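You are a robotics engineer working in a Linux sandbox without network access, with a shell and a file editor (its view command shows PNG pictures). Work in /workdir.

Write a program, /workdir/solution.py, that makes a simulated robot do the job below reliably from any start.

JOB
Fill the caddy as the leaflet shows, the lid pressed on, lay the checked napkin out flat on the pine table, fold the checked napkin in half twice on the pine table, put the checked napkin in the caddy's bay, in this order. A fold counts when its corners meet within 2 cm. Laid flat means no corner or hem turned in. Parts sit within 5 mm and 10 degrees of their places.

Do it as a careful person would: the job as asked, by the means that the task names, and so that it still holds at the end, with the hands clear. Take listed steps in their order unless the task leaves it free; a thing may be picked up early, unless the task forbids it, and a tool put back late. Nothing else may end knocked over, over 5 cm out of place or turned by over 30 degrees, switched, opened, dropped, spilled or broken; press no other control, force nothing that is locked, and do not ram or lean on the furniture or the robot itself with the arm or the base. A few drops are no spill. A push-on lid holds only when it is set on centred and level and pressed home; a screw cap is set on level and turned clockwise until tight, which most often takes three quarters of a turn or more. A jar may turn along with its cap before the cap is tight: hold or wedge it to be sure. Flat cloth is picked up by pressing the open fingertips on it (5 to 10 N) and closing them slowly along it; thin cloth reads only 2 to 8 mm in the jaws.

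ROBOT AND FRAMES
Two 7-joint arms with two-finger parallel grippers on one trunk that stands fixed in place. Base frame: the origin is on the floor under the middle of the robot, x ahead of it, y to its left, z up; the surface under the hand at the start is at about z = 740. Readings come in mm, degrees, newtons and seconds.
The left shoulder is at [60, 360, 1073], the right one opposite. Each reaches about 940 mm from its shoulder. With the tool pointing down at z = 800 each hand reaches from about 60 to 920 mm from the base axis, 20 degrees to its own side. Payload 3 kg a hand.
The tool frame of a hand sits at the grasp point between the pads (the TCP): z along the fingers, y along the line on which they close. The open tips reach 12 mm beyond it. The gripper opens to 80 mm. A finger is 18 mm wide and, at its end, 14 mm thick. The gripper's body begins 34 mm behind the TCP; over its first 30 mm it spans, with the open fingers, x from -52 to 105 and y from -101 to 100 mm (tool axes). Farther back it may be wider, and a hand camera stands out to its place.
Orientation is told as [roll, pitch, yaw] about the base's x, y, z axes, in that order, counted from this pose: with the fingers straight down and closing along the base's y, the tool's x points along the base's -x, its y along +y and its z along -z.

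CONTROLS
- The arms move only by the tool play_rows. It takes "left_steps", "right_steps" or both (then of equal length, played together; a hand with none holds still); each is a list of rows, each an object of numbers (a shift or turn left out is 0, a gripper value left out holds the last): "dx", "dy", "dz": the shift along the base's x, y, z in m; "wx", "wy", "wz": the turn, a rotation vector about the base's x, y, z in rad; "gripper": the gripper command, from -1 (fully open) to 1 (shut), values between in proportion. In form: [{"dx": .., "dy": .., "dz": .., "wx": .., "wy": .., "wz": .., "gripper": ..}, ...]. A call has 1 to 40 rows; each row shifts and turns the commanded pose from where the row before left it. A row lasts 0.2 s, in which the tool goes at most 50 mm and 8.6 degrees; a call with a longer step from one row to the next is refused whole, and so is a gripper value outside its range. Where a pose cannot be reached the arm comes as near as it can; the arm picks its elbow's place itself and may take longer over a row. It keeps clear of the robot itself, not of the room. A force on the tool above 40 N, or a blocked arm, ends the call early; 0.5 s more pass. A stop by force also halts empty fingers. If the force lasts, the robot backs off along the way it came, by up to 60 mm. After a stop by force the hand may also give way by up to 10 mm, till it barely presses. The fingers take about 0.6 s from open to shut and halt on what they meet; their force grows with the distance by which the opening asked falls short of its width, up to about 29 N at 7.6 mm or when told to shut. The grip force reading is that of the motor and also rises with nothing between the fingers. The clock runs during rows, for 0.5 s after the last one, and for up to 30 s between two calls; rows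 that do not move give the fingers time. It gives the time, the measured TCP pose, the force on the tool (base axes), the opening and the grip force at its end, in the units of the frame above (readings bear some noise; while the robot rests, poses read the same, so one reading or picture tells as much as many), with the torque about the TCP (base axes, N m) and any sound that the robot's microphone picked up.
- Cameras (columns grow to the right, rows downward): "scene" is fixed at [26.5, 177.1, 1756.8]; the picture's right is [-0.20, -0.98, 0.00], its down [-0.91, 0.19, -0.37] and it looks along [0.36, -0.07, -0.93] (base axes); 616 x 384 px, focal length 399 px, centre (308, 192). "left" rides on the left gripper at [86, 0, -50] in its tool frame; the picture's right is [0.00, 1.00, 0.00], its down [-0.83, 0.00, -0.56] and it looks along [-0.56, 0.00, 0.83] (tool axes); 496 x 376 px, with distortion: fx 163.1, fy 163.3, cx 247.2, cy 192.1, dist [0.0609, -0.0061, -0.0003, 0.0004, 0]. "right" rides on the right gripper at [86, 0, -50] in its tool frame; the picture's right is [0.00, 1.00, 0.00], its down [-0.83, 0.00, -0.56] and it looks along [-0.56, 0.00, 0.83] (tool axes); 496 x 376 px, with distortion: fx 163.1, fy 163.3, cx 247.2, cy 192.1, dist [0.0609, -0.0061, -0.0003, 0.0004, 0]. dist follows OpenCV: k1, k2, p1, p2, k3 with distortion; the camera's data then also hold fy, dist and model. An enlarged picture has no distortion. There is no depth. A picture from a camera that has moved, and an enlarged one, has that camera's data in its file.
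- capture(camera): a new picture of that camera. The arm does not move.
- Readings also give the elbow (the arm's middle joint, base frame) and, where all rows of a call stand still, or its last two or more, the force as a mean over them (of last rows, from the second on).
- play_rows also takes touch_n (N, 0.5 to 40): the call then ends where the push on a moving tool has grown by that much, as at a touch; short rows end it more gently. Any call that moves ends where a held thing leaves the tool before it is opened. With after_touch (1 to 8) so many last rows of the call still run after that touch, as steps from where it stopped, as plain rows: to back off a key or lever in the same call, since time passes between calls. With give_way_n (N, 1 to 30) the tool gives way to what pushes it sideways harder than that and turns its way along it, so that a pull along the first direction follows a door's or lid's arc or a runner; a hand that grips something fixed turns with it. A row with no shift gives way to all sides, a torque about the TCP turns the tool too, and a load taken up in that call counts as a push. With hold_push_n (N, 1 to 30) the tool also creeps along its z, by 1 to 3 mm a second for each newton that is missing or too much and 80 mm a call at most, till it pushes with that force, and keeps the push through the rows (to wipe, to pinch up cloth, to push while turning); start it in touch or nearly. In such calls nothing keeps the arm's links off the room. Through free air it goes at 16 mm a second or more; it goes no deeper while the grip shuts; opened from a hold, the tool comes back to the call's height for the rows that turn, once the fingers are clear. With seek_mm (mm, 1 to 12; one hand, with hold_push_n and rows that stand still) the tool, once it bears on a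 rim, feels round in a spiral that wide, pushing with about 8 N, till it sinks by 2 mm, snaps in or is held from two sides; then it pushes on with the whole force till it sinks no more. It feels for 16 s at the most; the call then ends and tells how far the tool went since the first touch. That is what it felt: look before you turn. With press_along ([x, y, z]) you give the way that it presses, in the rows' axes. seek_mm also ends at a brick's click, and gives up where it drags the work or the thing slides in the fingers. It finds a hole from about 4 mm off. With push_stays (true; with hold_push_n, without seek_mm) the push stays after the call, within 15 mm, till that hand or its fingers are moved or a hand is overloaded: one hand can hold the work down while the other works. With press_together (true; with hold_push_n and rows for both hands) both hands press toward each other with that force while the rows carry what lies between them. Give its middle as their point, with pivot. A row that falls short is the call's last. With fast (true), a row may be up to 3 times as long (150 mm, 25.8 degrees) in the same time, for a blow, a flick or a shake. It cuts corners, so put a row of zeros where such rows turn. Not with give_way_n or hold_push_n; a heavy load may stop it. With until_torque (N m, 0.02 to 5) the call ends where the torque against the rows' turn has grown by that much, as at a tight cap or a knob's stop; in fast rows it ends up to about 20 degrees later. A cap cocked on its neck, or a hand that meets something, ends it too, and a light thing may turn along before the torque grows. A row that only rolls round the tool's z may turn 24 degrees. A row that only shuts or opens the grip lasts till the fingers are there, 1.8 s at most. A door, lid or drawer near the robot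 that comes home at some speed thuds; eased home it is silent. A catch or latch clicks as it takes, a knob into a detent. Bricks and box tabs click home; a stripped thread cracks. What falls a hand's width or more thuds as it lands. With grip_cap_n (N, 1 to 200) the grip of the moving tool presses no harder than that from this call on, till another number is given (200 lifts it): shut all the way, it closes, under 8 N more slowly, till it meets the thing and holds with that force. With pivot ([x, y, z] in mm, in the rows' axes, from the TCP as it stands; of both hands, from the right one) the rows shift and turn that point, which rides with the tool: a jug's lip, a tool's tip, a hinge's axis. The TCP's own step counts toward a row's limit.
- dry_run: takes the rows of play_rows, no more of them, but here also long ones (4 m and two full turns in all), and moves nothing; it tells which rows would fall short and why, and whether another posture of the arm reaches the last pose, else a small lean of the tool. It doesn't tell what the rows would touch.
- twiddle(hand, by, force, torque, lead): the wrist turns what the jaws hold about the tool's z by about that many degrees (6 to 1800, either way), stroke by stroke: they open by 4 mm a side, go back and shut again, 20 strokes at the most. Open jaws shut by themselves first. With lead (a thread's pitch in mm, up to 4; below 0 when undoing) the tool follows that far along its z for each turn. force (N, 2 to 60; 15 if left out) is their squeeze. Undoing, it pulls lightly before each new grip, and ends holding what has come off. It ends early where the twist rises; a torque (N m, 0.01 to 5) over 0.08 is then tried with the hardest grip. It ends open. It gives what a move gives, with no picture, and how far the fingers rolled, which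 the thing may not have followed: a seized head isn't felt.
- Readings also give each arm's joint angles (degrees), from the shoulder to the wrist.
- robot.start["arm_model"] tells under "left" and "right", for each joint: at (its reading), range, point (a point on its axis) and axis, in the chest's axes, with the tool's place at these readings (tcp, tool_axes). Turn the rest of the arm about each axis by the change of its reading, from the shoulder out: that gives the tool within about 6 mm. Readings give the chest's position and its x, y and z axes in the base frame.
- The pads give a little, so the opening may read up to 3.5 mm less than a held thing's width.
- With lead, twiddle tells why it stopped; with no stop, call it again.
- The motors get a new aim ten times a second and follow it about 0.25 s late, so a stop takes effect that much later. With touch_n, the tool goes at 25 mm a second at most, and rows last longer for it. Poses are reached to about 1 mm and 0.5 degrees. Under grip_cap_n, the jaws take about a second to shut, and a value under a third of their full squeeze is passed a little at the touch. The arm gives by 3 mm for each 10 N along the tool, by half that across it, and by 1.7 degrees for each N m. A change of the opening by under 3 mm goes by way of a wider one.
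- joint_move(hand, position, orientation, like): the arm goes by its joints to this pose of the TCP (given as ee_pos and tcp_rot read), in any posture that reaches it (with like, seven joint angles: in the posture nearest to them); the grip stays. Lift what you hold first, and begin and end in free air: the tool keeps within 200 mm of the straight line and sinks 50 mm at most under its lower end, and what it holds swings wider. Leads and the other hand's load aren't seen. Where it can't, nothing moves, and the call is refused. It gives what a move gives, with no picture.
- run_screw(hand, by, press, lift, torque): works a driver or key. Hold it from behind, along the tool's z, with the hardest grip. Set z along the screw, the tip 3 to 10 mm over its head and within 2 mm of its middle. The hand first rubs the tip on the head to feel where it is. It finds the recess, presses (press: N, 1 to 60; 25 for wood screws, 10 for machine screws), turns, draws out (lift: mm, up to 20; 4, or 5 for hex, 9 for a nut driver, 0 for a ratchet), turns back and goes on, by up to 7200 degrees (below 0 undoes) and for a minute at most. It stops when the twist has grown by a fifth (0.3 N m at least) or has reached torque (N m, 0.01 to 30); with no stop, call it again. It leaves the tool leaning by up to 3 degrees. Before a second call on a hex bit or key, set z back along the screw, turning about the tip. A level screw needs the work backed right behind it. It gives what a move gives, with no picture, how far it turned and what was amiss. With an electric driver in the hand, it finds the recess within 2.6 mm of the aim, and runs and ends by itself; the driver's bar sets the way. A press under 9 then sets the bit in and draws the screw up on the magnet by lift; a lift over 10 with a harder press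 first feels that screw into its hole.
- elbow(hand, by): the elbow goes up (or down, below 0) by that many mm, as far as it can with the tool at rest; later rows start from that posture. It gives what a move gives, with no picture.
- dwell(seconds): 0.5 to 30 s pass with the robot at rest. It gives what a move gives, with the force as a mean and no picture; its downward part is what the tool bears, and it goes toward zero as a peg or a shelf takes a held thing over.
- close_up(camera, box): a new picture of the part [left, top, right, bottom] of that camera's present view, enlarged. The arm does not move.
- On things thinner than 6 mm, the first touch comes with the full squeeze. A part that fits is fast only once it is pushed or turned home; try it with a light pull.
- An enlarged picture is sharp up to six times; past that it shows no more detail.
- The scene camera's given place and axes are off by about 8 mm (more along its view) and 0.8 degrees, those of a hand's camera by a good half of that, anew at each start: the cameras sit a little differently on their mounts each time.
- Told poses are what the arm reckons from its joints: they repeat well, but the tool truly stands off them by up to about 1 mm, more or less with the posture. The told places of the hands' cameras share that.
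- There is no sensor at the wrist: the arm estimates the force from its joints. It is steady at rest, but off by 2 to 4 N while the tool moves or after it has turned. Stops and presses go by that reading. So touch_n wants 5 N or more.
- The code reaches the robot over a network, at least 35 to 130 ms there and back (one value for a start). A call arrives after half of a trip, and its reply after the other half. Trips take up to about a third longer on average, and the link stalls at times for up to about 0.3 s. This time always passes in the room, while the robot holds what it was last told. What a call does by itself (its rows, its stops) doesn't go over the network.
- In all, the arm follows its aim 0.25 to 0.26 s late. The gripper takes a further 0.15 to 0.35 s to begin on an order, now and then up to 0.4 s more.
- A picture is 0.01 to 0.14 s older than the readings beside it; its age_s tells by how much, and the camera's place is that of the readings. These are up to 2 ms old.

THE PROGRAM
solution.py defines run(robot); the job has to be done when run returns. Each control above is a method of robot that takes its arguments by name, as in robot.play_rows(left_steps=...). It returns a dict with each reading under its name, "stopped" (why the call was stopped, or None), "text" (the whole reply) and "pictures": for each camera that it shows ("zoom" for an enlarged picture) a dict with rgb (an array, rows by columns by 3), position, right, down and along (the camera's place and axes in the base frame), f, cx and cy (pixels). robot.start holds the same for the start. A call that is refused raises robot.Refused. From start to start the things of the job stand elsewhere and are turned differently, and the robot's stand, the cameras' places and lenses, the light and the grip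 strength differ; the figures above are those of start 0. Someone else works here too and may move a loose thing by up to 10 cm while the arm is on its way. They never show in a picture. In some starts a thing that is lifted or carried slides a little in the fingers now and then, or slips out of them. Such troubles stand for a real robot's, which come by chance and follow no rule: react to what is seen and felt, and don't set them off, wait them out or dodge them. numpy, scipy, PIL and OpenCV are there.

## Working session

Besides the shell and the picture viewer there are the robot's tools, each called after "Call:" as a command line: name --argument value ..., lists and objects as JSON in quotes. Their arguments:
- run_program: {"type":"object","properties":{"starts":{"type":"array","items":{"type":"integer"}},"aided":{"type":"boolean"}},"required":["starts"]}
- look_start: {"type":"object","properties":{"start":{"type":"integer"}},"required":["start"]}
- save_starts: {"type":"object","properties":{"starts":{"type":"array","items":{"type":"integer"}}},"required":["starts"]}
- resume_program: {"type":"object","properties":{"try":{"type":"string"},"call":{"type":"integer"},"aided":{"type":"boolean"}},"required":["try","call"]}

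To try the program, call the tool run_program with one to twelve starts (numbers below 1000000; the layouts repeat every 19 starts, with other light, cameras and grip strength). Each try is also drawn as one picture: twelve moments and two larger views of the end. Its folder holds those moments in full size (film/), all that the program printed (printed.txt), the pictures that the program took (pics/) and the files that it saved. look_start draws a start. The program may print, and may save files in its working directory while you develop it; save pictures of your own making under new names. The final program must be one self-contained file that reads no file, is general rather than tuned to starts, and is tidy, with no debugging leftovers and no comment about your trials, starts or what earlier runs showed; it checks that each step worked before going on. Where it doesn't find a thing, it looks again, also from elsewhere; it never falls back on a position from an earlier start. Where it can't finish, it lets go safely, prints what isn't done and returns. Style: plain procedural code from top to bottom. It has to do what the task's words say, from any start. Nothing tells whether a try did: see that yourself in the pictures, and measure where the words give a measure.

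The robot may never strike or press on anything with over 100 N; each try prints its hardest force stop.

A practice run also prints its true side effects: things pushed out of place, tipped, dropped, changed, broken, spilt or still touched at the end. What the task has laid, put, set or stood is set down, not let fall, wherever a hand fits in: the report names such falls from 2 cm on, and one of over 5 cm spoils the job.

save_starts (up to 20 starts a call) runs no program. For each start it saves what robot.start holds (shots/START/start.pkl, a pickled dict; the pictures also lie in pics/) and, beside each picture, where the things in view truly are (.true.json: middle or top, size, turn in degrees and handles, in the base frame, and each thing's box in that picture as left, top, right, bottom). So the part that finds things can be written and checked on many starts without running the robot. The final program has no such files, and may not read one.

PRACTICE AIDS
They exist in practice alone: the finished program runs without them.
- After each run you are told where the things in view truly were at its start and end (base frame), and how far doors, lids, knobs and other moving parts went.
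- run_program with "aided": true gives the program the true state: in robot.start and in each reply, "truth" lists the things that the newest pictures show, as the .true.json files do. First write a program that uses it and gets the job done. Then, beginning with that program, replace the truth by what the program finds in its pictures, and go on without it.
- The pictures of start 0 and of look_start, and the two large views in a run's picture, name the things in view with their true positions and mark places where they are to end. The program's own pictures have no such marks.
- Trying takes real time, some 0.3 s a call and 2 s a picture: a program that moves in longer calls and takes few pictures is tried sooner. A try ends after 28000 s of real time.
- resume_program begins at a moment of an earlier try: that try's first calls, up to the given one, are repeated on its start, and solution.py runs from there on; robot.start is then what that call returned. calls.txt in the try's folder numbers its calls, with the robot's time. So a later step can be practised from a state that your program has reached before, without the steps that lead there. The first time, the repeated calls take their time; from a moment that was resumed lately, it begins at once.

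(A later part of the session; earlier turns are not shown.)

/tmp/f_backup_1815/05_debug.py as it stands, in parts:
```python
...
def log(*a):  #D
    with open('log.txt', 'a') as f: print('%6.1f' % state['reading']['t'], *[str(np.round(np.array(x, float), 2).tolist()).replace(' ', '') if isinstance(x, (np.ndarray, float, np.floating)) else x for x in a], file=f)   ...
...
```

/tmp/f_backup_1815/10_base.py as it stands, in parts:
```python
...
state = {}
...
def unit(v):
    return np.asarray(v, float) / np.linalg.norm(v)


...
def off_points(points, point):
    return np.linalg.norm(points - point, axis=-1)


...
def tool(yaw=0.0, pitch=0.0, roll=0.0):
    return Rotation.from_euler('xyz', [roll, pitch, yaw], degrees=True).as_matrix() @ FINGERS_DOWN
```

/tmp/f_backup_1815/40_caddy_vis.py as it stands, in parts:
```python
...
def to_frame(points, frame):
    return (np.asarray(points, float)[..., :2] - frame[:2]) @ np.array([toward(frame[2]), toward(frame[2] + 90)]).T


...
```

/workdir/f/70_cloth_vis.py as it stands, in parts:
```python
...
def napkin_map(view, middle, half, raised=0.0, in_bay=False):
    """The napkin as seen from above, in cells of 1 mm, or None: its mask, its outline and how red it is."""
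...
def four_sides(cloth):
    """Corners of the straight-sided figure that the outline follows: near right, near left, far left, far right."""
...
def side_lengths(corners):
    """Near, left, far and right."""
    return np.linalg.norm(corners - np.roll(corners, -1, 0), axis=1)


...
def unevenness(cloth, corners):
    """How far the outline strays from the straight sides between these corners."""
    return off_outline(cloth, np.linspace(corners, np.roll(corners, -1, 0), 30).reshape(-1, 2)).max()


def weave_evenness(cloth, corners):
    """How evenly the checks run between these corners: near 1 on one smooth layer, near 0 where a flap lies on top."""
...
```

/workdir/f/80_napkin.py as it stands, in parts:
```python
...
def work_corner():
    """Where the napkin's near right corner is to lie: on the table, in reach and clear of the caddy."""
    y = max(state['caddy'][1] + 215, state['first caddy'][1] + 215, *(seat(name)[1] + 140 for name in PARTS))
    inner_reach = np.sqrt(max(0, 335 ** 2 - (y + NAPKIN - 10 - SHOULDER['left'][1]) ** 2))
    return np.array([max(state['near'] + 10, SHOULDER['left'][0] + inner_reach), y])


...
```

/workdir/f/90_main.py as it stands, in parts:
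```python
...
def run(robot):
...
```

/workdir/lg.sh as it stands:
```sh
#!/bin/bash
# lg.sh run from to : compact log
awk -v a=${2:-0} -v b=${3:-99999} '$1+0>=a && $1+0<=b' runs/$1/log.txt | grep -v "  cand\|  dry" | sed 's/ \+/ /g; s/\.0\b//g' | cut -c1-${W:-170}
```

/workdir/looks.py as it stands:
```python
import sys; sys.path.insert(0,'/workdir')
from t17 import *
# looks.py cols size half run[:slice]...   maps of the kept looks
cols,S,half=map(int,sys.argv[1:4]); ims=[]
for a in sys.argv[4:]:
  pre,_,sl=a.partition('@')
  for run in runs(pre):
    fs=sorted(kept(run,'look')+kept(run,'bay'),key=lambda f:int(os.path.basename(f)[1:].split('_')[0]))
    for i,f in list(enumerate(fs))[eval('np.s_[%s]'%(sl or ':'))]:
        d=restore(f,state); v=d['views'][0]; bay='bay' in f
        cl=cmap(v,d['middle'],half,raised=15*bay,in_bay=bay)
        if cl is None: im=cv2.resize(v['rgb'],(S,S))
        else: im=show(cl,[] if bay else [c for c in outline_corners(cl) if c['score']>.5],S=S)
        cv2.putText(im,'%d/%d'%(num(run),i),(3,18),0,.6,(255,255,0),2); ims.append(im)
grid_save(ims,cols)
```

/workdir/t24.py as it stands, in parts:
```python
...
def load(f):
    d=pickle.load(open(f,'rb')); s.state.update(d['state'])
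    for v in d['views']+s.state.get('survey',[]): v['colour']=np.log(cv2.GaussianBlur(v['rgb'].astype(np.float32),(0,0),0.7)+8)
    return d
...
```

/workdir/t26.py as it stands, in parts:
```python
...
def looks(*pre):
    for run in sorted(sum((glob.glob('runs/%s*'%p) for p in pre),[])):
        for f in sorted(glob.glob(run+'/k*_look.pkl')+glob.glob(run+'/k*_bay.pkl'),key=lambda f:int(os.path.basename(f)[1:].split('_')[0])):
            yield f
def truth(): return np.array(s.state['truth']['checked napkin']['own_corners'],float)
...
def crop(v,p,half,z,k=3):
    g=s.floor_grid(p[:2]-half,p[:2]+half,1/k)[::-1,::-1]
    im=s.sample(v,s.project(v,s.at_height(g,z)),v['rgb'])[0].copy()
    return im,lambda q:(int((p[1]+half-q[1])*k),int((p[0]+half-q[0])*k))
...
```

```bash
cd /workdir; python3 - <<'E'
import glob,re,numpy as np
for d in sorted(glob.glob('runs/048*')+glob.glob('runs/062*')+glob.glob('runs/065*')):
    P={}; last=None; out=[]
    for l in open(d+'/log.txt'):
        for h,p in re.findall(r' ([LR])(\[[^\]]*\]\[[^\]]*\])',l): P[h]=np.array(eval(p.replace('][',',')))
        if ' pairs ' in l: last=l.split()[2] if len(l.split())>2 else ''
        if last and 'other arm' in l: out.append('X'+last); last=None
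        if last and ' pinch ' in l and len([w for w in l.split()[2:4] if w[0].isdigit()])==2:
            D=np.linalg.norm((P['L']-P['R'])[:2])
            if D<230: out.append('ok%d(%d,%d|%d,%d)'%(D,*(P['L']-P['R'])[:2],P['L'][5],P['R'][5]))
            last=None
    if out: print(d[5:],*out[:9])
E
python3 looks.py 8 200 260 065_start124 065_start149 065_start136@-6: 065_start117@-6: 2>&1 | tail -1
```

```text
048_start83 ok221(-95,199|-58,128)
048_start85 ok221(-125,182|-56,135) ok223(-131,180|-55,95)
048_start86 ok207(-68,196|-59,77)
048_start87 ok221(-140,171|-21,99) ok229(-141,180|-22,104)
048_start88 ok193(-42,189|-75,71)
048_start94 ok222(-128,181|-50,111)
062_start101 ok197(-81,179|-59,83)
062_start103 ok228(-117,196|-61,128) ok210(-39,206|-47,117)
062_start110 ok185(-124,137|-57,137) ok204(140,148|-103,42)
062_start111 ok221(-107,193|-68,118)
062_start112 ok223(-103,197|-30,114) ok221(-30,219|-71,69)
062_start95 X30n:463,635-280,379 X26n:465,635-281,380 X26n:466,635-281,380 X26n:466,635-281,380 X20n:258,448-476,252 X20n:457,507-246,373 X21n:458,507-245,372 X20n:457,508-246,373 X20n:258,448-476,252
062_start96 ok226(-85,210|-70,109)
065_start115 ok224(-84,207|-69,109)
065_start117 X19n:451,271-309,109 X16n:454,269-314,86 X16n:454,269-314,90 X16n:453,269-315,90 X16n:454,269-311,89
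065_start120 ok196(-79,180|-60,83)
065_start123 ok228(-125,191|-57,134)
065_start124 ok215(-58,207|-59,76) ok228(123,191|-122,57)
065_start129 ok223(-93,202|-61,117)
065_start130 ok221(-106,194|-69,118)
065_start132 ok216(-132,171|-49,114)
065_start134 ok226(-85,210|-70,109)
065_start136 X16n:451,270-315,93 X16n:451,270-315,95 X16n:451,270-314,90 X16n:451,270-314,91 X16n:451,270-315,91
065_start139 ok198(-80,181|-60,83)
065_start149 ok224(-107,197|-68,118)
```

View /workdir/v/a.png

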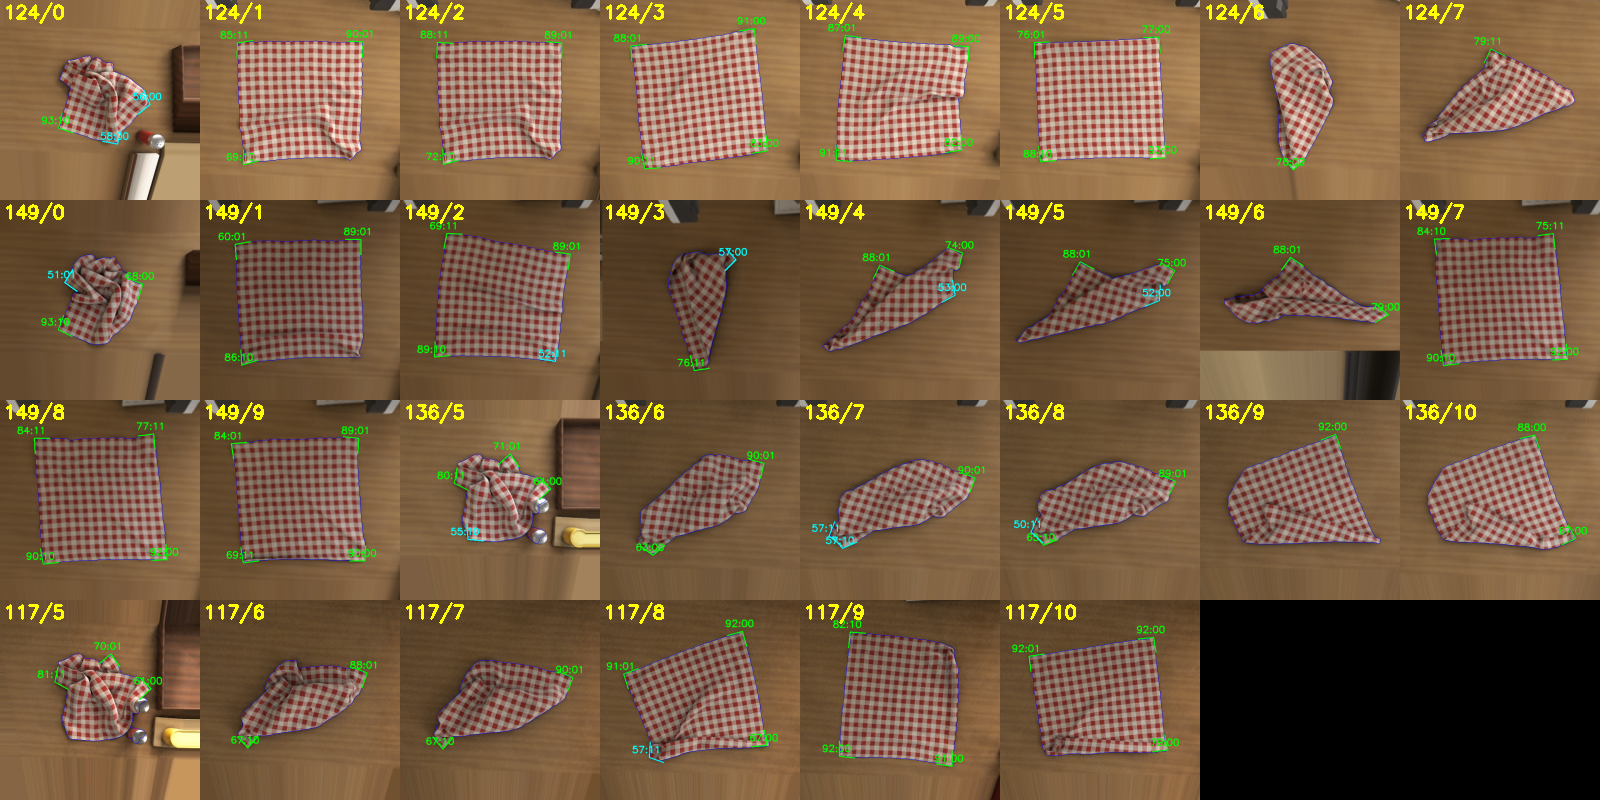

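```bash
cd /workdir; cat > t27.py <<'E'
from t26 import *
ims=[]; prev=None
for f in looks(*sys.argv[1:]):
    d=load(f); n=s.state['truth']['checked napkin']; c=truth()
    if not .87<n.get('lies_open',0)<.975: continue
    key=c.round(-1).tobytes()
    if key==prev: continue
    prev=key
    cl=s.napkin_map(d['views'][0],d['middle'],260); q=s.four_sides(cl)
    o=[c[np.argmin(s.off_points(c[:,:2],p))] for p in q]
    print(f[5:8],f.split('/')[1][9:],f.split('/')[2][:3],n['lies_open'],s.side_lengths(q).round().astype(int),*['%d,%d,z%d'%(*(a[:2]-p),a[2]-740) for a,p in zip(o,q)],'off',(q[:2]-s.work_corner()-[[0,0],[0,320]]).round().astype(int).tolist())
E
python3 t27.py 065 048
```

```text
048 76 k28 0.95 [316 312 325 309] -8,3,z12 -8,0,z4 -4,-3,z1 0,-1,z1 off [[8, 4], [1, 0]]
048 76 k29 0.97 [319 318 323 317] -3,3,z5 -4,3,z1 -3,-3,z1 0,-1,z1 off [[1, 1], [-6, 0]]
048 76 k52 0.95 [306 319 330 326] 35,0,z18 -1,1,z9 -1,-3,z2 -3,4,z1 off [[-33, 11], [-2, -5]]
048 76 k53 0.96 [321 318 327 328] 32,4,z15 -1,1,z9 -1,-2,z2 -3,3,z1 off [[-67, -25], [-32, -26]]
048 78 k27 0.89 [307 312 329 281] -23,40,z1 1,-8,z1 -2,-4,z1 0,1,z1 off [[41, -4], [5, -20]]
048 78 k28 0.89 [326 300 318 296] 11,6,z13 44,-13,z28 -1,1,z9 -7,0,z9 off [[7, -14], [7, -8]]
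048 78 k31 0.97 [326 328 329 297] 4,0,z1 0,0,z2 -6,-3,z7 -13,6,z1 off [[21, -23], [23, -17]]
048 78 k33 0.95 [314 320 331 302] -8,-4,z20 4,-11,z1 -3,-4,z7 -6,3,z6 off [[11, -1], [-8, -7]]
048 78 k35 0.97 [326 321 327 315] 1,4,z12 0,-3,z1 -7,-9,z15 0,0,z2 off [[-27, -4], [6, 0]]
048 81 k25 0.88 [286 320 320 297] -3,-15,z10 -2,-6,z14 -8,-6,z1 -8,-3,z1 off [[-7, 18], [-5, -16]]
048 81 k27 0.97 [324 311 324 335] 9,5,z1 -8,0,z6 1,0,z6 -1,5,z12 off [[-47, 0], [3, 0]]
048 81 k29 0.97 [325 321 323 314] -6,6,z1 0,0,z6 0,-2,z4 -6,4,z13 off [[-29, -3], [-5, 1]]
048 81 k30 0.97 [325 321 324 315] -6,6,z1 0,0,z6 0,-2,z4 -2,3,z10 off [[-29, -2], [-5, 2]]
048 83 k28 0.95 [311 322 325 314] -2,-3,z11 5,0,z1 -3,-3,z6 0,-3,z1 off [[3, 5], [-5, -4]]
048 83 k29 0.96 [314 323 323 313] -3,-2,z4 -1,3,z1 -3,-3,z6 0,-3,z1 off [[3, 3], [-6, -3]]
048 83 k32 0.96 [317 327 322 312] 0,8,z16 -1,-2,z1 -4,-3,z6 0,-4,z1 off [[6, -3], [-13, -7]]
048 83 k50 0.92 [304 319 321 321] 6,34,z2 0,1,z8 -18,-14,z11 -1,6,z5 off [[-36, -5], [-12, -21]]
048 83 k51 0.93 [310 320 319 321] 16,41,z1 -4,1,z2 -6,-6,z11 -1,4,z5 off [[-35, -10], [-14, -21]]
048 86 k47 0.9 [287 315 335 303] 1,10,z15 -4,-7,z13 -4,-7,z1 0,4,z1 off [[-1, 15], [-1, -18]]
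048 86 k48 0.89 [291 318 337 293] 0,12,z14 -3,-6,z11 -7,-8,z2 0,12,z1 off [[-1, 13], [-3, -16]]
048 86 k49 0.97 [327 324 318 323] 7,4,z13 6,-5,z12 0,1,z8 -7,9,z14 off [[-6, -9], [-8, -2]]
048 87 k29 0.95 [318 314 320 321] -2,6,z1 0,7,z8 -7,-6,z11 -3,12,z4 off [[9, -2], [-1, -4]]
048 87 k30 0.95 [319 317 321 320] -2,7,z1 2,7,z4 -1,-1,z8 -3,13,z5 off [[10, -3], [-4, -4]]
048 89 k26 0.91 [308 318 327 288] -4,0,z1 -3,2,z1 -4,-7,z1 -5,-4,z1 off [[4, 6], [4, -6]]
048 89 k27 0.91 [312 314 323 291] -3,0,z1 -2,1,z1 -3,-6,z13 -4,0,z1 off [[3, 6], [3, -2]]
048 89 k28 0.9 [315 324 320 290] 6,-7,z1 0,-1,z1 1,-2,z1 -25,-1,z1 off [[15, 4], [7, -1]]
048 89 k30 0.9 [309 324 325 288] -1,-6,z12 -1,-1,z1 1,-4,z1 -29,4,z1 off [[17, 7], [8, -5]]
048 89 k32 0.9 [316 333 324 269] -1,-4,z8 0,-2,z1 -8,-3,z1 -27,6,z1 off [[-18, 12], [21, 5]]
048 89 k34 0.97 [319 320 322 321] 4,12,z20 1,-1,z15 1,-3,z1 -4,-3,z1 off [[-25, -10], [-4, -11]]
048 94 k26 0.95 [324 317 322 313] -9,9,z1 -1,0,z11 2,4,z1 -3,1,z1 off [[2, -5], [2, -1]]
048 94 k27 0.96 [324 321 322 312] -11,9,z1 0,0,z6 1,4,z1 0,0,z1 off [[3, -5], [-1, -1]]
048 94 k29 0.96 [326 320 319 321] 3,12,z10 0,0,z6 2,5,z1 -1,4,z1 off [[-5, -7], [-1, 0]]
048 94 k31 0.95 [325 320 323 315] 3,11,z11 0,0,z6 -2,0,z1 -2,9,z11 off [[-5, -6], [-1, -1]]
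048 94 k33 0.93 [327 312 323 303] -2,0,z1 8,-4,z15 -13,1,z1 -30,11,z1 off [[14, -5], [-7, 2]]
048 94 k35 0.95 [322 323 319 327] 8,0,z1 7,-2,z17 2,-7,z13 -47,18,z1 off [[7, 12], [-6, 14]]
048 94 k36 0.96 [322 321 325 326] 6,0,z1 0,0,z11 3,-4,z10 -53,35,z1 off [[37, -17], [24, -15]]
065 115 k04 0.93 [313 316 327 298] -14,-2,z13 -4,-2,z10 -6,-2,z9 2,1,z1 off [[12, 5], [-3, -3]]
065 115 k05 0.91 [318 326 330 273] -12,-3,z10 -2,-1,z3 -7,-7,z8 7,0,z1 off [[-14, 7], [4, 4]]
065 123 k04 0.94 [320 316 322 302] -2,-2,z1 4,-2,z1 0,-5,z1 2,-5,z1 off [[14, 2], [-6, 2]]
065 123 k05 0.93 [323 327 327 284] 0,-3,z1 3,-4,z1 -2,-8,z1 4,-2,z1 off [[0, 4], [0, 7]]
065 123 k06 0.93 [324 318 319 298] 3,-2,z1 4,-2,z1 -1,-9,z7 0,0,z1 off [[-5, 6], [6, 11]]
065 124 k04 0.9 [308 313 328 296] 25,33,z7 -3,-10,z11 -4,-1,z1 2,3,z1 off [[15, 2], [-1, -10]]
065 124 k05 0.9 [310 311 327 296] 25,33,z8 -4,-11,z11 -2,-1,z1 0,4,z1 off [[15, 1], [-1, -9]]
065 124 k06 0.97 [326 319 322 319] 14,3,z15 1,-6,z1 2,4,z1 -3,7,z19 off [[-9, -5], [-54, -2]]
065 124 k08 0.9 [321 326 323 278] 18,-10,z15 3,-12,z1 2,2,z1 0,5,z11 off [[-20, 8], [-42, 8]]
065 124 k10 0.93 [326 302 323 309] 0,0,z1 1,-8,z12 -13,0,z1 -9,3,z1 off [[6, 3], [-1, 8]]
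065 129 k04 0.94 [312 314 326 308] -6,1,z21 -4,-10,z1 -4,-3,z1 0,-1,z1 off [[9, 10], [13, 2]]
065 129 k05 0.97 [317 317 324 315] -4,-1,z7 -6,1,z1 -2,-3,z1 0,-2,z1 off [[1, 6], [10, 3]]
065 130 k04 0.91 [307 312 320 302] -6,-4,z19 -8,-8,z3 -7,0,z1 -6,-3,z1 off [[8, 6], [2, -7]]
065 130 k05 0.93 [313 315 319 305] -4,-3,z19 -3,-5,z2 0,0,z6 -11,4,z1 off [[7, 6], [0, -1]]
065 132 k04 0.95 [317 322 324 306] -9,6,z8 4,2,z11 0,-6,z1 0,-3,z1 off [[-4, -3], [-10, -7]]
065 132 k05 0.97 [317 321 324 312] -12,5,z4 0,5,z4 0,-6,z1 0,-4,z1 off [[-9, -3], [-9, -6]]
065 134 k04 0.9 [317 316 322 286] -20,4,z18 1,-7,z2 -4,-2,z9 -1,1,z1 off [[16, 1], [-2, -3]]
065 134 k05 0.97 [316 320 327 324] 1,1,z8 -3,-4,z1 -7,2,z13 0,4,z5 off [[13, 1], [17, -3]]
065 139 k05 0.95 [323 299 321 330] 15,0,z13 0,-5,z1 0,-4,z1 1,-2,z5 off [[-20, -4], [-23, -1]]
065 139 k07 0.92 [321 322 327 282] 14,-6,z13 0,-11,z1 0,-7,z1 4,-1,z3 off [[-21, 5], [-23, 6]]
065 149 k04 0.93 [319 312 325 299] 3,22,z21 -6,-4,z12 -8,-1,z2 0,0,z1 off [[16, -2], [-1, -4]]
065 149 k05 0.9 [321 323 329 272] 5,15,z20 -5,-5,z7 -8,-4,z1 1,0,z1 off [[-2, 3], [8, 4]]
065 149 k11 0.95 [324 321 314 317] -4,2,z5 -6,-3,z1 -7,-2,z15 -1,7,z1 off [[16, 1], [2, 4]]
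065 149 k12 0.94 [325 319 313 317] -3,3,z5 -6,-2,z1 -3,-1,z8 0,8,z1 off [[15, 0], [6, 5]]
065 149 k14 0.93 [318 307 320 321] -3,2,z1 -2,-4,z14 -2,0,z2 -5,-4,z3 off [[8, -8], [11, -10]]
```

```bash
cd /workdir; python3 - <<'E'
import glob,re,numpy as np
for b in ('048','062','065'):
  res={'n':[], 'f':[]}
  for d in sorted(glob.glob('runs/'+b+'*')):
    last=None; cur=None
    for l in open(d+'/log.txt'):
        w=l.split()
        if ' pairs ' in l: last=re.sub(r'\d','',w[2].split(':')[0]) if len(w)>2 else None
        if 'FLAT' in l: last=None
        if last in res and ' pinch ' in l and len([x for x in w[2:4] if x[0].isdigit()])==2:
            cur=['%.0f/%.0f'%(float(w[2]),float(w[3]))]; res[last].append(cur); last=None
        if cur and ' half ' in l: cur[0]+=':%d'%float(w[2])+('' if w[3]=='True' else 'LOST')
        if cur and 'TRUE look' in l: cur[0]+='>%d'%(100*float(w[-2])); cur=None
  for k in res: print(b,k,*[c[0] for c in res[k]])
E
sed -n '/^def spread/,/^def hang_out/p;/^def lift_and/,/^def spread/p' /tmp/f_backup_1640/80_napkin.py | head -60
```

```text
048 n 2/2:146>95 0/2>40 0/2>40 2/2:127>89 2/2:156>95 2/2:130>88 2/2:147>95 0/2>34 0/2>33 1/2:111LOST>70 2/2:124>90 0/2>27 2/2:134>76 2/3:116>66 1/2:122>69 2/2:151>91 0/2>90 2/2:145>86 2/2:135>98
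048 f 0/1>38 2/2:157>46 2/2:148>95 2/2:152>89 2/2:152>98 2/2:149>97 2/0>87 2/2:145>97 0/2>97 2/2:156>56 2/2:138>92 2/2:151>99 2/0>69 2/2:146>98 2/0>89 2/2:149>97 2/0>77 0/1>75 2/2:152>95 2/2:122>67 2/0>91 2/2:147>90 2/2:156>97 2/2:149>95 0/2>96 0/2>95 2/2:147>93 2/2:135>95
062 n 2/2:129>80 2/2:144>94 2/2:157>96 4/0>28 4/2:156>25 3/2:157>51 8/2:130 3/2:155>72 2/0>38 2/0>38 2/0>36 2/3:157>48 3/2:158>43 2/2:156>43 10/5:154>46 2/2:150>94 2/2:142>83 2/3:137>84 2/2:157>59 3/10:133>42 3/2:140 2/2:142>91 2/8:155>57 2/2:155>66 2/4:157>63 9/2:157>52 2/2:158>47 4/2:139>82 2/2:156>51 3/2:157>44 3/2:133>47 2/2:157>42 2/4:151 0/2>34 0/2>36 0/2>37 2/2:143>40 0/2>42 2/3:153 2/2:150>93 1/2:151>93 2/2:155>94 2/2:151>89 2/2:155>53 1/2:142>96 2/2:150>94 2/2:153>93 2/1:157>63 2/2:156>65 0/2>38 2/2:145>85 2/2:144>90 2/2:152>89 2/2:157>52
062 f
065 n 2/2:143>93 2/2:131>85 2/2:156>94 2/2:131>90 2/2:146>94 2/2:144>91 2/2:147>95 2/2:152>90 2/2:132>78 2/2:145>93 2/2:152>31 2/2:155>93
065 f 2/2:151>98 3/2:140>78 2/2:139>86 3/2:145>84 2/2:149>98 2/0>93 2/2:144>98 0/0>90 2/2:147>97 2/2:150>93 6/2:135LOST>32 1/2:123 2/0>93 2/1:135LOST>97 2/0>43 2/2:156>69 0/2>71 2/2:137 2/2:155>95 2/2:150>98 2/2:156LOST>30 2/2:154>95
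def spread(far):
    """Lift the napkin by the held ends of a hem, draw that straight, and lay the napkin down from far to near."""
    work = work_corner()

    def both(x, z, half, tilt=0):
        return {hand: (np.array([work[0] + x, work[1] + NAPKIN / 2 + SIDE[hand] * half, z]),
                       turn((0, 1, 0), -tilt) @ tool(-SIDE[hand] * (90 if far else 45))) for hand in HANDS}

    half = min(135, np.linalg.norm(position('left') - position('right')) / 2)
    go([{hand: (position(hand) + 60 * UP,) for hand in HANDS}, both(230, 1095, half, 25)], step=30)
    if holds_cloth(HANDS):
        call('play_rows', **{hand + '_steps': [row([0, 3 * SIDE[hand], 0])] * int((160 - half) / 3) for hand in HANDS}, touch_n=6)
        half = (position('left')[1] - position('right')[1]) / 2 - 1.5
    log('half', half, holds_cloth(HANDS))  #D
    landing = [both(335, 1075, half, 30), both(200, 905, half, 25), both(80, 790, half),
               both(26, TABLE + 24, half, -15) if far else both(10, TABLE + 16, half)]
    if not go(landing, step=25):
        go(landing[-1:], step=25)
    set_gap(HANDS, 20 if far else 24)
    if far:
        go([both(-15, TABLE + 23, half, -15)], step=12)
    withdraw(HANDS)
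    state['napkin'] = work + NAPKIN / 2


def hang_out(point):
```

```bash
cd /workdir; cat > t28.py <<'E'
from t26 import *
ims=[]; prev=None; done=set()
for f in looks(*sys.argv[1:]):
    d=load(f); n=s.state['truth']['checked napkin']; c=truth(); run=f.split('/')[1]
    if run in done or n.get('lies_open',0)<.83: continue
    done.add(run)
    im,px=crop(d['views'][0],np.r_[d['middle'],0],185,742,.86)
    for q in c: cv2.circle(im,px(q),2,(0,0,255),-1); cv2.putText(im,'%d'%(q[2]-740),(px(q)[0]+3,px(q)[1]-3),0,.4,(0,0,255),1)
    cv2.putText(im,run[:3]+'/'+run[9:]+' %.2f'%n['lies_open'],(2,12),0,.45,(0,90,0),1); ims.append(im[:316,:316])
ims=ims[:20]; n=5; ims+=[0*ims[0]]*(-len(ims)%n)
cv2.imwrite('v/a.png',np.vstack([np.hstack(ims[i:i+n]) for i in range(0,len(ims),n)])[...,::-1])
E
python3 t28.py 065 048
```

```text
(no output)
```

View /workdir/v/a.png

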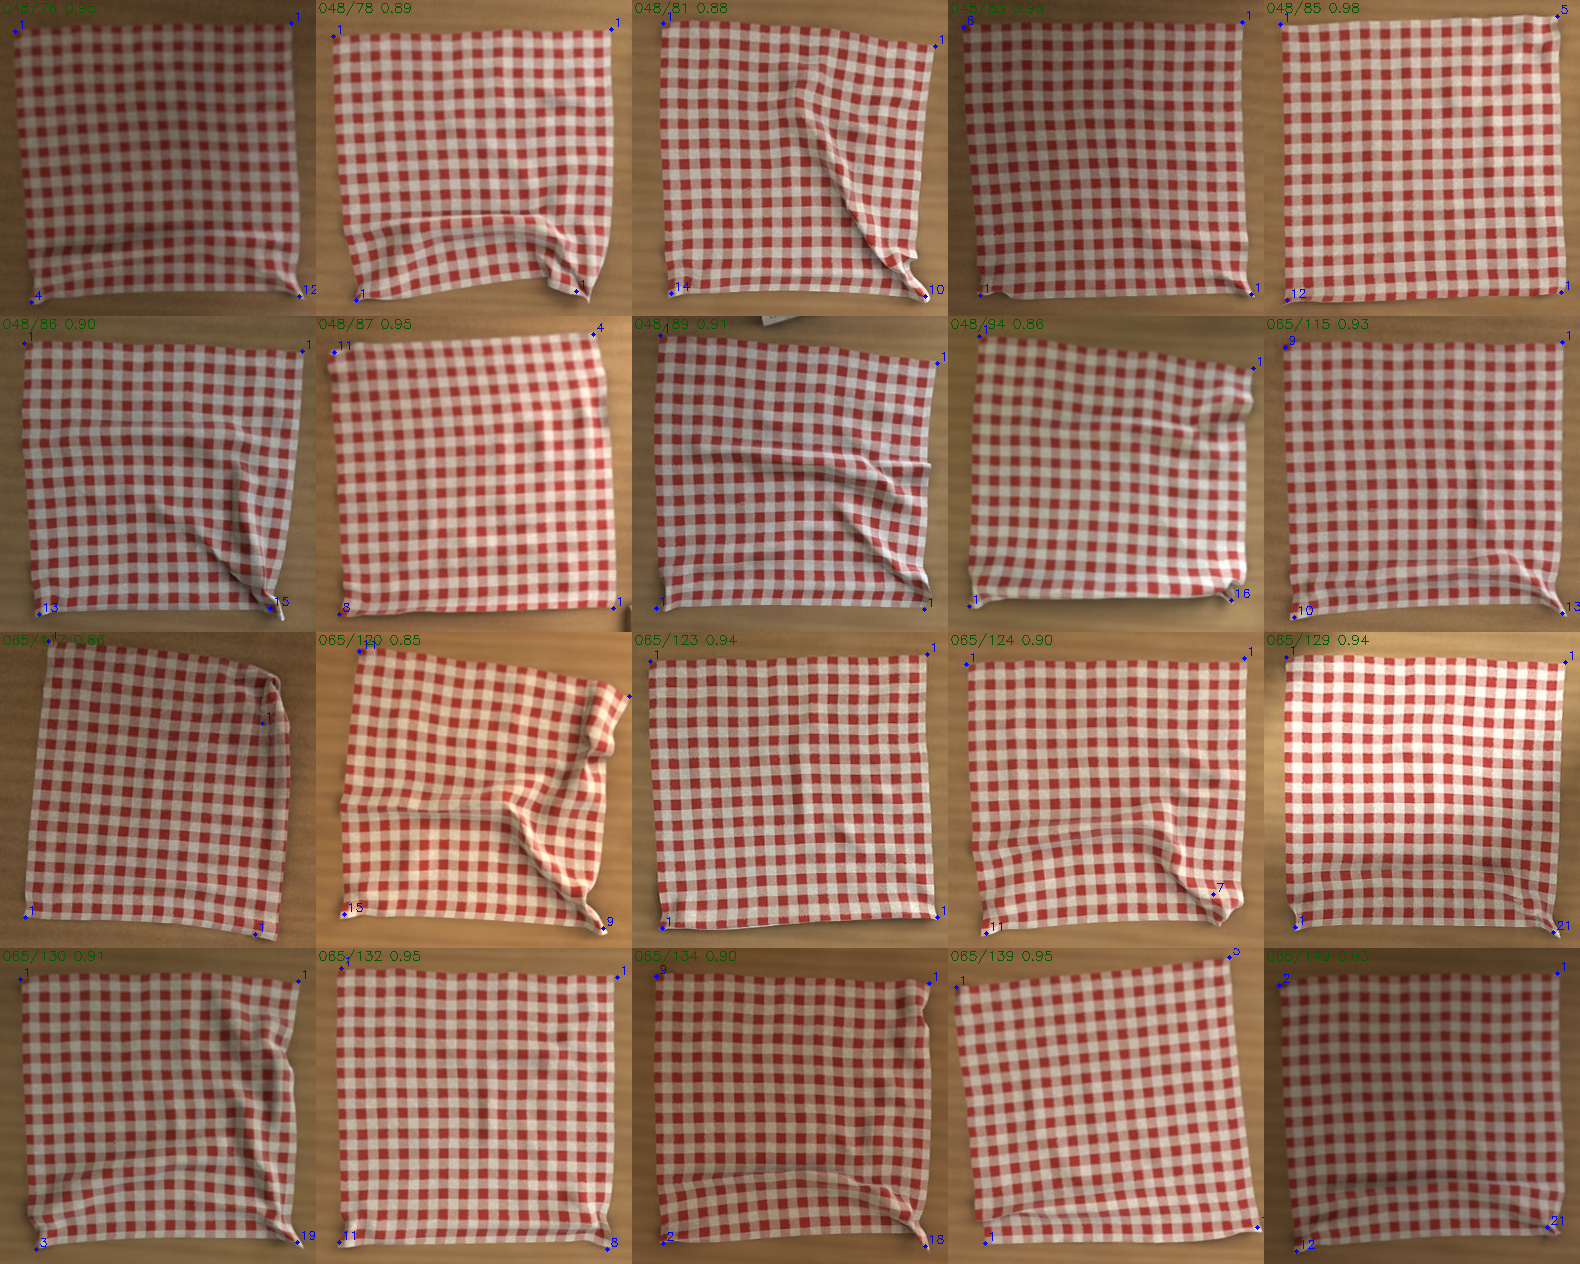

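```bash
cd /workdir; cat > t29.py <<'E'
from t26 import *
ims=[]
for f in looks(*sys.argv[1:]):
    if 'bay' not in f: continue
    d=load(f); c=truth(); v=d['views'][0]; b=d['middle']
    if np.abs(c[:,:2]-b[:2]).max()>130: continue
    cl=s.napkin_map(v,b,170,15,in_bay=True)
    im,px=crop(v,b,140,756,1.1)
    o=np.abs(s.to_frame(cl['outline'],s.state['caddy'])-s.BAY).max(1); q=s.four_sides(cl)
    print(f[5:18],o.max().round(),np.percentile(o,90).round(),(s.to_frame(cl['middle'],s.state['caddy'])-s.BAY).round(),s.side_lengths(q).round(),s.unevenness(cl,q).round(),round(s.weave_evenness(cl,q),2),np.abs(s.to_frame(c[:,:2],s.state['caddy'])-s.BAY).max().round(), np.linalg.norm(c[:,None]-c,axis=-1).max().round())
    for p in cl['outline'][::3]: cv2.circle(im,px(p),0,(0,255,255),-1)
    for q in c: cv2.circle(im,px(q),2,(0,0,255),-1)
    cv2.putText(im,f[5:18],(2,12),0,.45,(0,255,0),1); ims.append(im[:306,:306])
n=5; ims+=[0*ims[0]]*(-len(ims)%n)
cv2.imwrite('v/a.png',np.vstack([np.hstack(ims[i:i+n]) for i in range(0,len(ims),n)])[...,::-1])
E
python3 t29.py 048 062 065
```

```text
048_start78/k 93.0 86.0 [ 4. -3.] [160. 167. 170. 151.] 9.0 0.22 94.0 40.0
048_start81/k 99.0 94.0 [ -6. -10.] [159. 172. 164. 154.] 10.0 0.34 98.0 25.0
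048_start83/k 90.0 86.0 [-2. -5.] [160. 159. 163. 162.] 5.0 0.81 89.0 21.0
048_start85/k 91.0 87.0 [ 4. -4.] [159. 164. 170. 155.] 5.0 0.7 90.0 31.0
048_start86/k 93.0 90.0 [-8.  1.] [159. 168. 167. 157.] 11.0 0.85 84.0 25.0
048_start87/k 100.0 92.0 [-10.   1.] [161. 162. 165. 156.] 7.0 0.66 81.0 17.0
048_start89/k 92.0 85.0 [ 3. -1.] [161. 173. 165. 156.] 11.0 0.71 91.0 24.0
062_start101/ 103.0 96.0 [ 4. 13.] [160. 164. 160. 155.] 6.0 0.83 93.0 18.0
065_start130/ 108.0 100.0 [ 5. 17.] [156. 168. 166. 145.] 16.0 0.14 102.0 28.0
065_start134/ 107.0 104.0 [ 9. 15.] [155. 166. 167. 153.] 7.0 0.8 104.0 19.0
```

View /workdir/v/a.png

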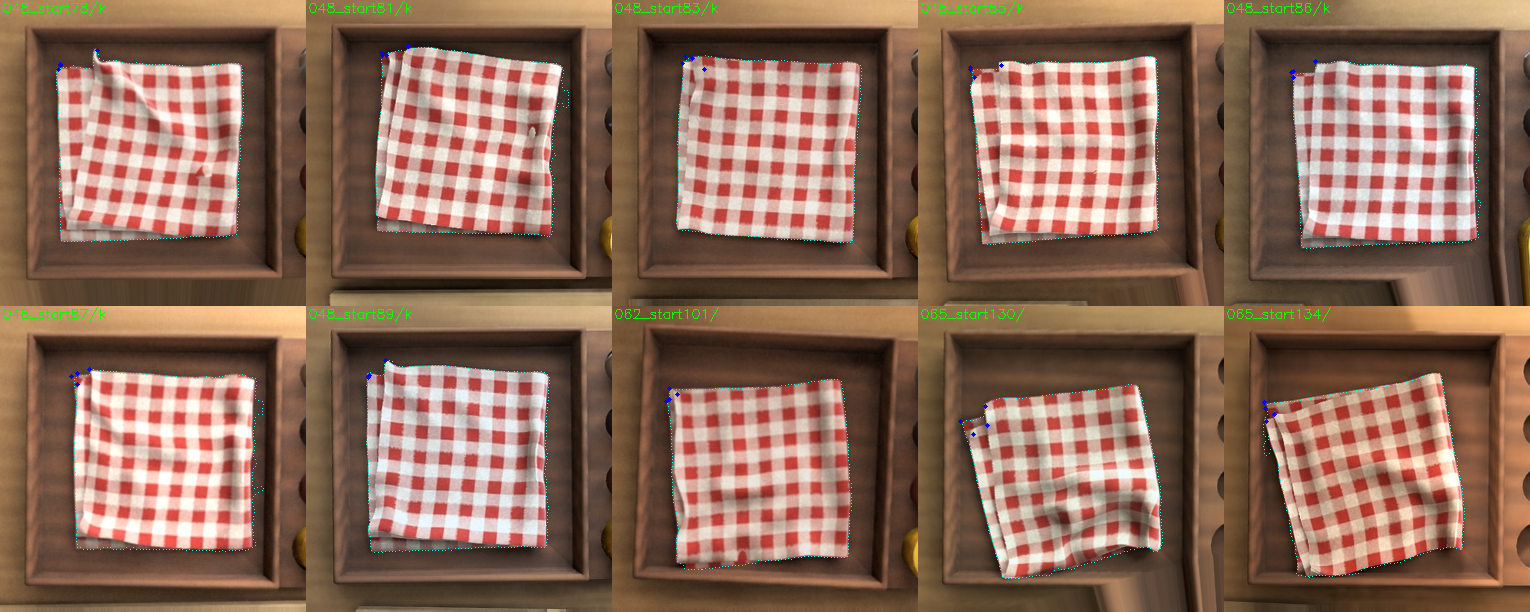

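```bash
cd /workdir; grep -n -i "tilt" x*.py | cut -c1-200 | head -20; for b in 048 062 065; do grep -h -B12 "pinch .* 0\.0\|pinch 0\.0" runs/${b}_*/log.txt | grep -c force; done; W=260 ./lg.sh 065_start124 76 92 | tail -14
```

```text
x1.py:35:    def both(x, z, half, tilt=0): return {h: (np.array([w[0] + x, w[1] + 160 + s * half, z]), turn((0, 1, 0), -tilt) @ tool(yaw[h])) for h, s in (('left', 1), ('right', -1))}
6
15
0
 79.3 #50 L[685.2,455.2,819.4][-1.9,0,-89.2] F[-0.3,2.3,1.2] g79.9 j8,37,-17 {'stops so far': '1, the hardest at 40 N'}
 83.8 #51 R[688.2,151.4,819.1][2.2,-14.9,89.9] F[-0.5,0.7,-1.9] g79.9 j26,67,18 {'stops so far': '1, the hardest at 40 N'}
 83.8 still left 111 [1.41,2.83,3]
 83.8 still right 109 [3,3,3.61]
 86 #54 L[684.7,454.3,763.9][-2.1,0,-89.5] F[0.6,2.1,1.1] g34.6 j6,43,-15 R[687.7,151.8,763.5][2.2,-14.9,90.2] F[-1.4,1.4,-0.2] g34.2 j27,74,18 {'stops so far': '1, the hardest at 40 N'}
 88.2 #55 L[684.4,453.6,753.3][-1.8,0,-89.6] F[-3.9,-0.8,9.1] g34.2 j5,45,-14 R[688.2,151.7,755.1][1.9,-14.8,90.2] F[-5.5,-1.1,7.6] g33.5 j28,76,18 {'stops so far': '1, the hardest at 40 N'}
 88.2 press 0.3 2.1
 89.6 #56 {'stops so far': '1, the hardest at 40 N'}
 89.6 press 0 0.1
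 92 #57 L[668.5,454.2,753.4][-1.9,0.1,-89.5] F[2.8,1.3,5.6] g0 j6,42,-14 R[670.9,152.1,754.9][2.3,-15.2,90.3] F[-0.1,0.9,4.3] g0 j27,71,18 {'stops so far': '1, the hardest at 40 N'}
```

```bash
cd /workdir; python3 - <<'E'
from t26 import *
for f in looks('065_start123','065_start120','048_start89'):
    d=load(f); n=s.state['truth']['checked napkin']; print(f[5:22],truth()[:,2])
print(n)
E
grep -h -B6 "pinch" runs/048_start{83,94,86,81}/log.txt | grep -E "pinch|R\[" | tail -0; for r in 83 94 86 81; do grep -n "pinch" runs/048_start$r/log.txt | sed -n '$p;1p' >/dev/null; done; W=150 ./lg.sh 048_start94 796 832 | grep -v "^ *[0-9.]* #[0-9]* *{" | head -24
```

```text
048_start89/k23_l [741. 761. 741. 741.]
048_start89/k24_l [741. 761. 741. 741.]
048_start89/k25_l [741. 760. 741. 741.]
048_start89/k26_l [741. 741. 741. 741.]
048_start89/k27_l [753. 741. 741. 741.]
048_start89/k28_l [741. 741. 741. 741.]
048_start89/k30_l [741. 741. 752. 741.]
048_start89/k32_l [741. 741. 748. 741.]
048_start89/k34_l [755. 741. 741. 760.]
048_start89/k35_l [747. 741. 741. 748.]
048_start89/k40_l [741. 741. 741. 746.]
048_start89/k41_l [741. 741. 741. 744.]
048_start89/k46_l [741. 741. 752. 750.]
048_start89/k48_l [741. 741. 752. 750.]
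048_start89/k49_b [747. 747. 756. 759.]
065_start120/k03_ [741. 759. 741. 744.]
065_start120/k04_ [751. 741. 749. 755.]
065_start120/k05_ [741. 741. 751. 741.]
065_start120/k06_ [741. 741. 751. 741.]
065_start120/k11_ [744. 748. 744. 741.]
065_start120/k12_ [744. 748. 744. 741.]
065_start120/k17_ [741. 741. 745. 741.]
065_start123/k03_ [741. 753. 741. 741.]
065_start123/k04_ [741. 741. 741. 741.]
065_start123/k05_ [741. 741. 741. 741.]
065_start123/k06_ [747. 741. 741. 741.]
065_start123/k07_ [743. 753. 750. 757.]
065_start123/k08_ [743. 750. 750. 757.]
065_start123/k13_ [741. 742. 745. 744.]
065_start123/k14_ [741. 742. 745. 745.]
065_start123/k19_ [741. 742. 749. 758.]
{'name': 'checked napkin', 'centre': [533.0, 243.0, 745.0], 'corners': [[459.0, 323.0, 758.0], [456.0, 160.0, 752.0], [611.0, 164.0, 741.0], [611.0, 323.0, 741.0]], 'top_z': 761.0, 'own_corners': [[611.0, 164.0, 741.0], [604.0, 162.0, 742.0], [620.0, 175.0, 749.0], [498.0, 249.0, 758.0]], 'lies_open': 0.25}
 797.3 #484 L[335.5,194.3,764.2][2.3,0.1,-89] F[0,-0.6,0.7] g45.9 j0,18,14 R[337.7,64.5,764.3][-1.8,0,91.3] F[-0.5,0,-0.2] g45.9 j36,30,16 {'stops so 
 799.5 #485 L[335.2,194.5,753.5][1.9,0,-89] F[3.4,-0.1,15.5] g45.5 j2,20,12 R[336.8,65.2,753.4][-2,0,90.9] F[-1.5,-0.4,4.2] g45.9 j38,31,14 {'stops so
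 799.5 press 0.5 0.4
 800.9 #486 R[339.9,65.7,753.2][-1.8,-0.1,91] F[-4.6,-1.3,6.7] g38.9 j37,32,15 {'stops so far': '5, the hardest at 40 N'}
 803 #487 R[344.8,65.6,752.9][-2.1,0.2,91] F[-1.1,-1,6] g30.7 j37,32,14 {'stops so far': '5, the hardest at 40 N'}
 805.2 #488 R[349.4,65.1,753.1][-2.1,-0.3,91] F[-0.4,-0.1,4] g21.5 j37,32,14 {'stops so far': '5, the hardest at 40 N'}
 811.3 #489 R[352.9,65.3,753.4][-2,-0.1,90.9] F[-0.4,0,4.9] g15.5 j36,32,15 {'stops so far': '5, the hardest at 40 N'}
 812.7 #490 R[356.2,66,753.5][-2.3,-0.3,90.9] F[-2.3,0.1,7] g8.9 j36,32,14 {'stops so far': '5, the hardest at 40 N'}
 818.5 #491 R[359.4,66.4,753.4][-2.2,-0.3,91] F[-2.5,-0.8,6.4] g8.9 j36,32,14 {'stops so far': '5, the hardest at 40 N'}
 820 #492 L[337.6,195,753.4][1.7,-0.1,-89.1] F[0.2,1,14.4] g38.9 j1,21,12 {'stops so far': '5, the hardest at 40 N'}
 821.6 #493 L[341.3,195.8,753.3][1.8,0,-89.1] F[1.2,-0.4,2.9] g30.7 j1,21,13 row 2 (left hand): force passed its limit at 40 N (the readings are from 
 823.4 #495 L[341.8,194.8,753.4][1.8,0,-89.1] F[-0.7,1,6.7] g30.7 j1,21,13 {'stops so far': '6, the hardest at 40 N'}
 825.8 #496 L[346.3,194.5,753.4][2.1,-0.1,-89.2] F[-0.4,-1.2,1.8] g21.1 j1,21,13 {'stops so far': '6, the hardest at 40 N'}
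 827.7 #497 L[350,194.1,753.5][2,-0.1,-89] F[1,0,5.2] g15.9 j0,21,13 {'stops so far': '6, the hardest at 40 N'}
 829.1 #498 L[354.2,194.5,753.8][2.1,-0.1,-89] F[2.9,1,7.3] g9.6 j0,21,13 {'stops so far': '6, the hardest at 40 N'}
 830.8 #499 L[358,194.2,753.9][1.8,-0.1,-89.1] F[-0.4,-0.9,9.2] g8.1 j0,21,14 {'stops so far': '6, the hardest at 40 N'}
 831.8 #500 L[357.9,194.7,768.2][1.7,-0.1,-89] F[0.8,-0.2,1.2] g2.6 j-4,18,19 R[359.9,66.1,768.7][-2.3,-0.3,90.9] F[-0.9,-0.6,-1] g8.9 j35,30,16 {'sto
 831.8 pinch 2.6 8.9
```

```bash
cd /workdir; cat > t30.py <<'E'
import glob,re,numpy as np,solution as s
rows=[]
for d in sorted(sum((glob.glob('runs/%s*'%b) for b in ('04','05','06')),[])):
    try: L=open(d+'/log.txt').read().split('\n')
    except: continue
    P={}; c=None
    for l in L:
        for h,p,r,g in re.findall(r' ([LR])(\[[^\]]*\])(\[[^\]]*\]) F\[[^\]]*\] g([\d.]+)',l):
            p,r,g=np.array(eval(p)),eval(r),float(g)
            if 32.5<g<35.5 and p[2]<766 and (h not in P or p[2]>760): P[h]=(p,r,g)
            if g>41: P.pop(h,None)
        m=re.search(r'TRUE look (\[\[.*\]\]) ([\d.]+)',l)
        if m: c=np.array(eval(m.group(1)),float); op=float(m.group(2)); P={}
        w=l.split()
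        if len(w)>3 and w[1]=='pinch' and w[3][0].isdigit() and len(P)==2 and c is not None:
            for h,res in zip('LR',w[2:4]):
                p,r,g=P[h]; T=s.tool(*r[::-1]); tip=(p+12*T[:,2])[:2]; k=np.argmin(s.off_points(c[:,:2],tip)); y=s.unit(T[:2,1])
                if y@(c[:,:2].mean(0)-tip)<0: y=-y
                x=np.array([-y[1],y[0]]); x*=np.sign(x@(c[:,:2].mean(0)-tip))
                v=tip-c[k,:2]
                if np.linalg.norm(v)<40 and op>.8: rows.append((v@x,v@y+17,float(res),c[k,2]-740,h,'far' if y[0]<0 else 'near',r[1],d[5:]))
            P={}
for r in sorted(rows): print('%3.0f/%2.0f z%d %s%s%s %s'%(r[0],r[1],r[3],r[4],r[5][0],'*' if abs(r[6])>5 else '','MISS' if r[2]<.9 else '' if r[2]<4 else 'thick'),end=' | ')
E
python3 t30.py
```

```text
-13/ 0 z1 Lf  | -12/14 z1 Lf  |   4/17 z1 Lf thick |   4/27 z3 Rn  |   4/24 z1 Rn  |   5/25 z1 Rn  |   5/22 z8 Rn  |   6/20 z10 Ln*  |   6/23 z1 Rn  |   6/17 z13 Rn  |   6/22 z15 Rn  |   6/27 z1 Rn  |   6/21 z16 Rn  |   6/24 z3 Rn  |   6/21 z13 Rn  |   6/23 z3 Rn  |   6/24 z3 Rn  |   7/18 z15 Ln  |   7/22 z11 Rf  |   8/27 z9 Rn  |   8/17 z11 Lf  |   8/-4 z1 Rn  |   8/21 z4 Ln*  |   8/22 z12 Ln  |   8/21 z1 Ln*  |   8/21 z1 Lf  |   9/22 z10 Ln  |   9/23 z9 Rn  |   9/25 z1 Rf* MISS |   9/21 z1 Rf  |   9/22 z1 Rn  |   9/28 z4 Rn  |  10/23 z1 Ln  |  10/25 z5 Rn  |  10/25 z1 Rf  |  10/17 z12 Rf  |  10/24 z11 Rn  |  10/22 z1 Ln  |  10/19 z9 Lf  |  10/17 z15 Ln  |  10/22 z1 Rf  |  10/23 z1 Rf* MISS |  10/20 z1 Ln*  |  10/16 z15 Ln  |  10/-9 z1 Rf  |  10/20 z1 Ln  |  10/25 z1 Ln  |  10/19 z6 Lf MISS |  10/21 z1 Ln MISS |  10/21 z1 Lf  |  10/23 z1 Lf  |  10/21 z8 Rn  |  10/22 z1 Ln*  |  10/22 z7 Rn  |  10/16 z8 Lf  |  10/23 z7 Ln  |  11/15 z15 Ln  |  11/24 z1 Rn  |  11/22 z2 Lf  |  11/23 z1 Ln*  |  11/20 z1 Rf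  |  11/25 z1 Rf*  |  11/21 z7 Lf  |  11/25 z10 Ln  |  11/25 z1 Rn  |  11/23 z1 Rf MISS |  11/22 z1 Ln MISS |  11/23 z2 Ln*  |  11/15 z9 Rf*  |  12/17 z9 Lf  |  12/27 z7 Rn  |  12/20 z1 Ln MISS |  12/16 z11 Lf  |  12/22 z1 Rf  |  12/22 z1 Rf  |  12/21 z1 Ln  |  12/24 z1 Rf  |  12/22 z1 Lf  |  12/16 z1 Lf MISS |  12/22 z1 Lf  |  12/23 z3 Ln  |  12/17 z2 Lf  |  12/25 z1 Lf  |  12/21 z1 Lf  |  12/27 z1 Rf*  |  12/25 z4 Rn  |  12/20 z1 Rf MISS |  12/22 z10 Rn  |  13/23 z3 Rf  |  13/15 z10 Rf*  |  13/20 z1 Ln MISS |  13/26 z6 Ln  |  13/14 z1 Rn  |  13/20 z5 Rf  |  13/22 z1 Rf  |  13/20 z1 Lf  |  13/19 z1 Rf* MISS |  13/19 z1 Lf MISS |  13/21 z1 Lf  |  13/21 z1 Rf MISS |  14/21 z5 Rf*  |  14/22 z1 Rf*  |  14/21 z1 Rf  |  14/24 z1 Rf  |  14/18 z1 Lf  |  14/23 z1 Ln  |  14/18 z6 Rf*  |  14/20 z4 Ln*  |  14/20 z1 Rn  |  15/19 z1 Lf  |  15/23 z4 Rn thick |  15/21 z1 Lf MISS |  15/21 z1 Ln MISS |  15/20 z11 Rf  |  16/21 z1 Lf  |  16/16 z1 Rn  |  16/21 z1 Lf  |  17/23 z6 Rn  |  17/21 z1 Lf  |  18/19 z4 Ln  |  19/20 z5 Lf  | 
```

```bash
cd /workdir; grep -n -i "bite" x*.py | cut -c1-170 | head; for f in runs/*/solution.py; do echo "$(echo $f | cut -c6-8) $(grep -h -m1 -E '^    bite.* = ' $f | cut -c1-130)"; done | sort -u | awk 'NF>1' | uniq -f1
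```

```text
x11.py:5:def scoop(edges, bite, close, ahead, extra, rise=0):
x11.py:9:    grips, gap = edge_grips(edges, bite), bite + 12
x11.py:19:    side, diag, bite = [(12, 0, 26), (0, 45, 36), (40, 0, 28), (120, 0, 20)][k]
x11.py:20:    log('FILLED', side, diag, bite)
x11.py:26:    hover(edge_grips(edges, bite))
x11.py:27:    scoop(edges, bite, 4, 2.6, 0)
x2.py:16:            gap = V['bite'] + 10
x2.py:17:            p = q[a] + 11 * side + (V['bite'] - gap / 2) * along; R = tool(heading(along) + (90 if hand == 'right' else -90)); e = q[b] + 11 * side - 3 * along
x2.py:29:    along = unit(b - a); bite = V['bite'] + 4; gap = bite + 12
x2.py:30:    p = a + (bite - gap / 2) * along; R = tool(heading(along) - 90)
020     bite = 22 if layers == 1 else V['bite2']
046     bite, insets = (22, {'left': -11, 'right': 11}) if layers == 1 else (34, {'left': -26, 'right': 13})
047     bite, insets = (22, {'left': -11, 'right': 11}) if layers == 1 else (34, {'left': -18, 'right': 13})
062     bite, insets = (22, {'left': -11, 'right': 11}) if layers == 1 else (34, {'left': -18, 'right': 18})
```

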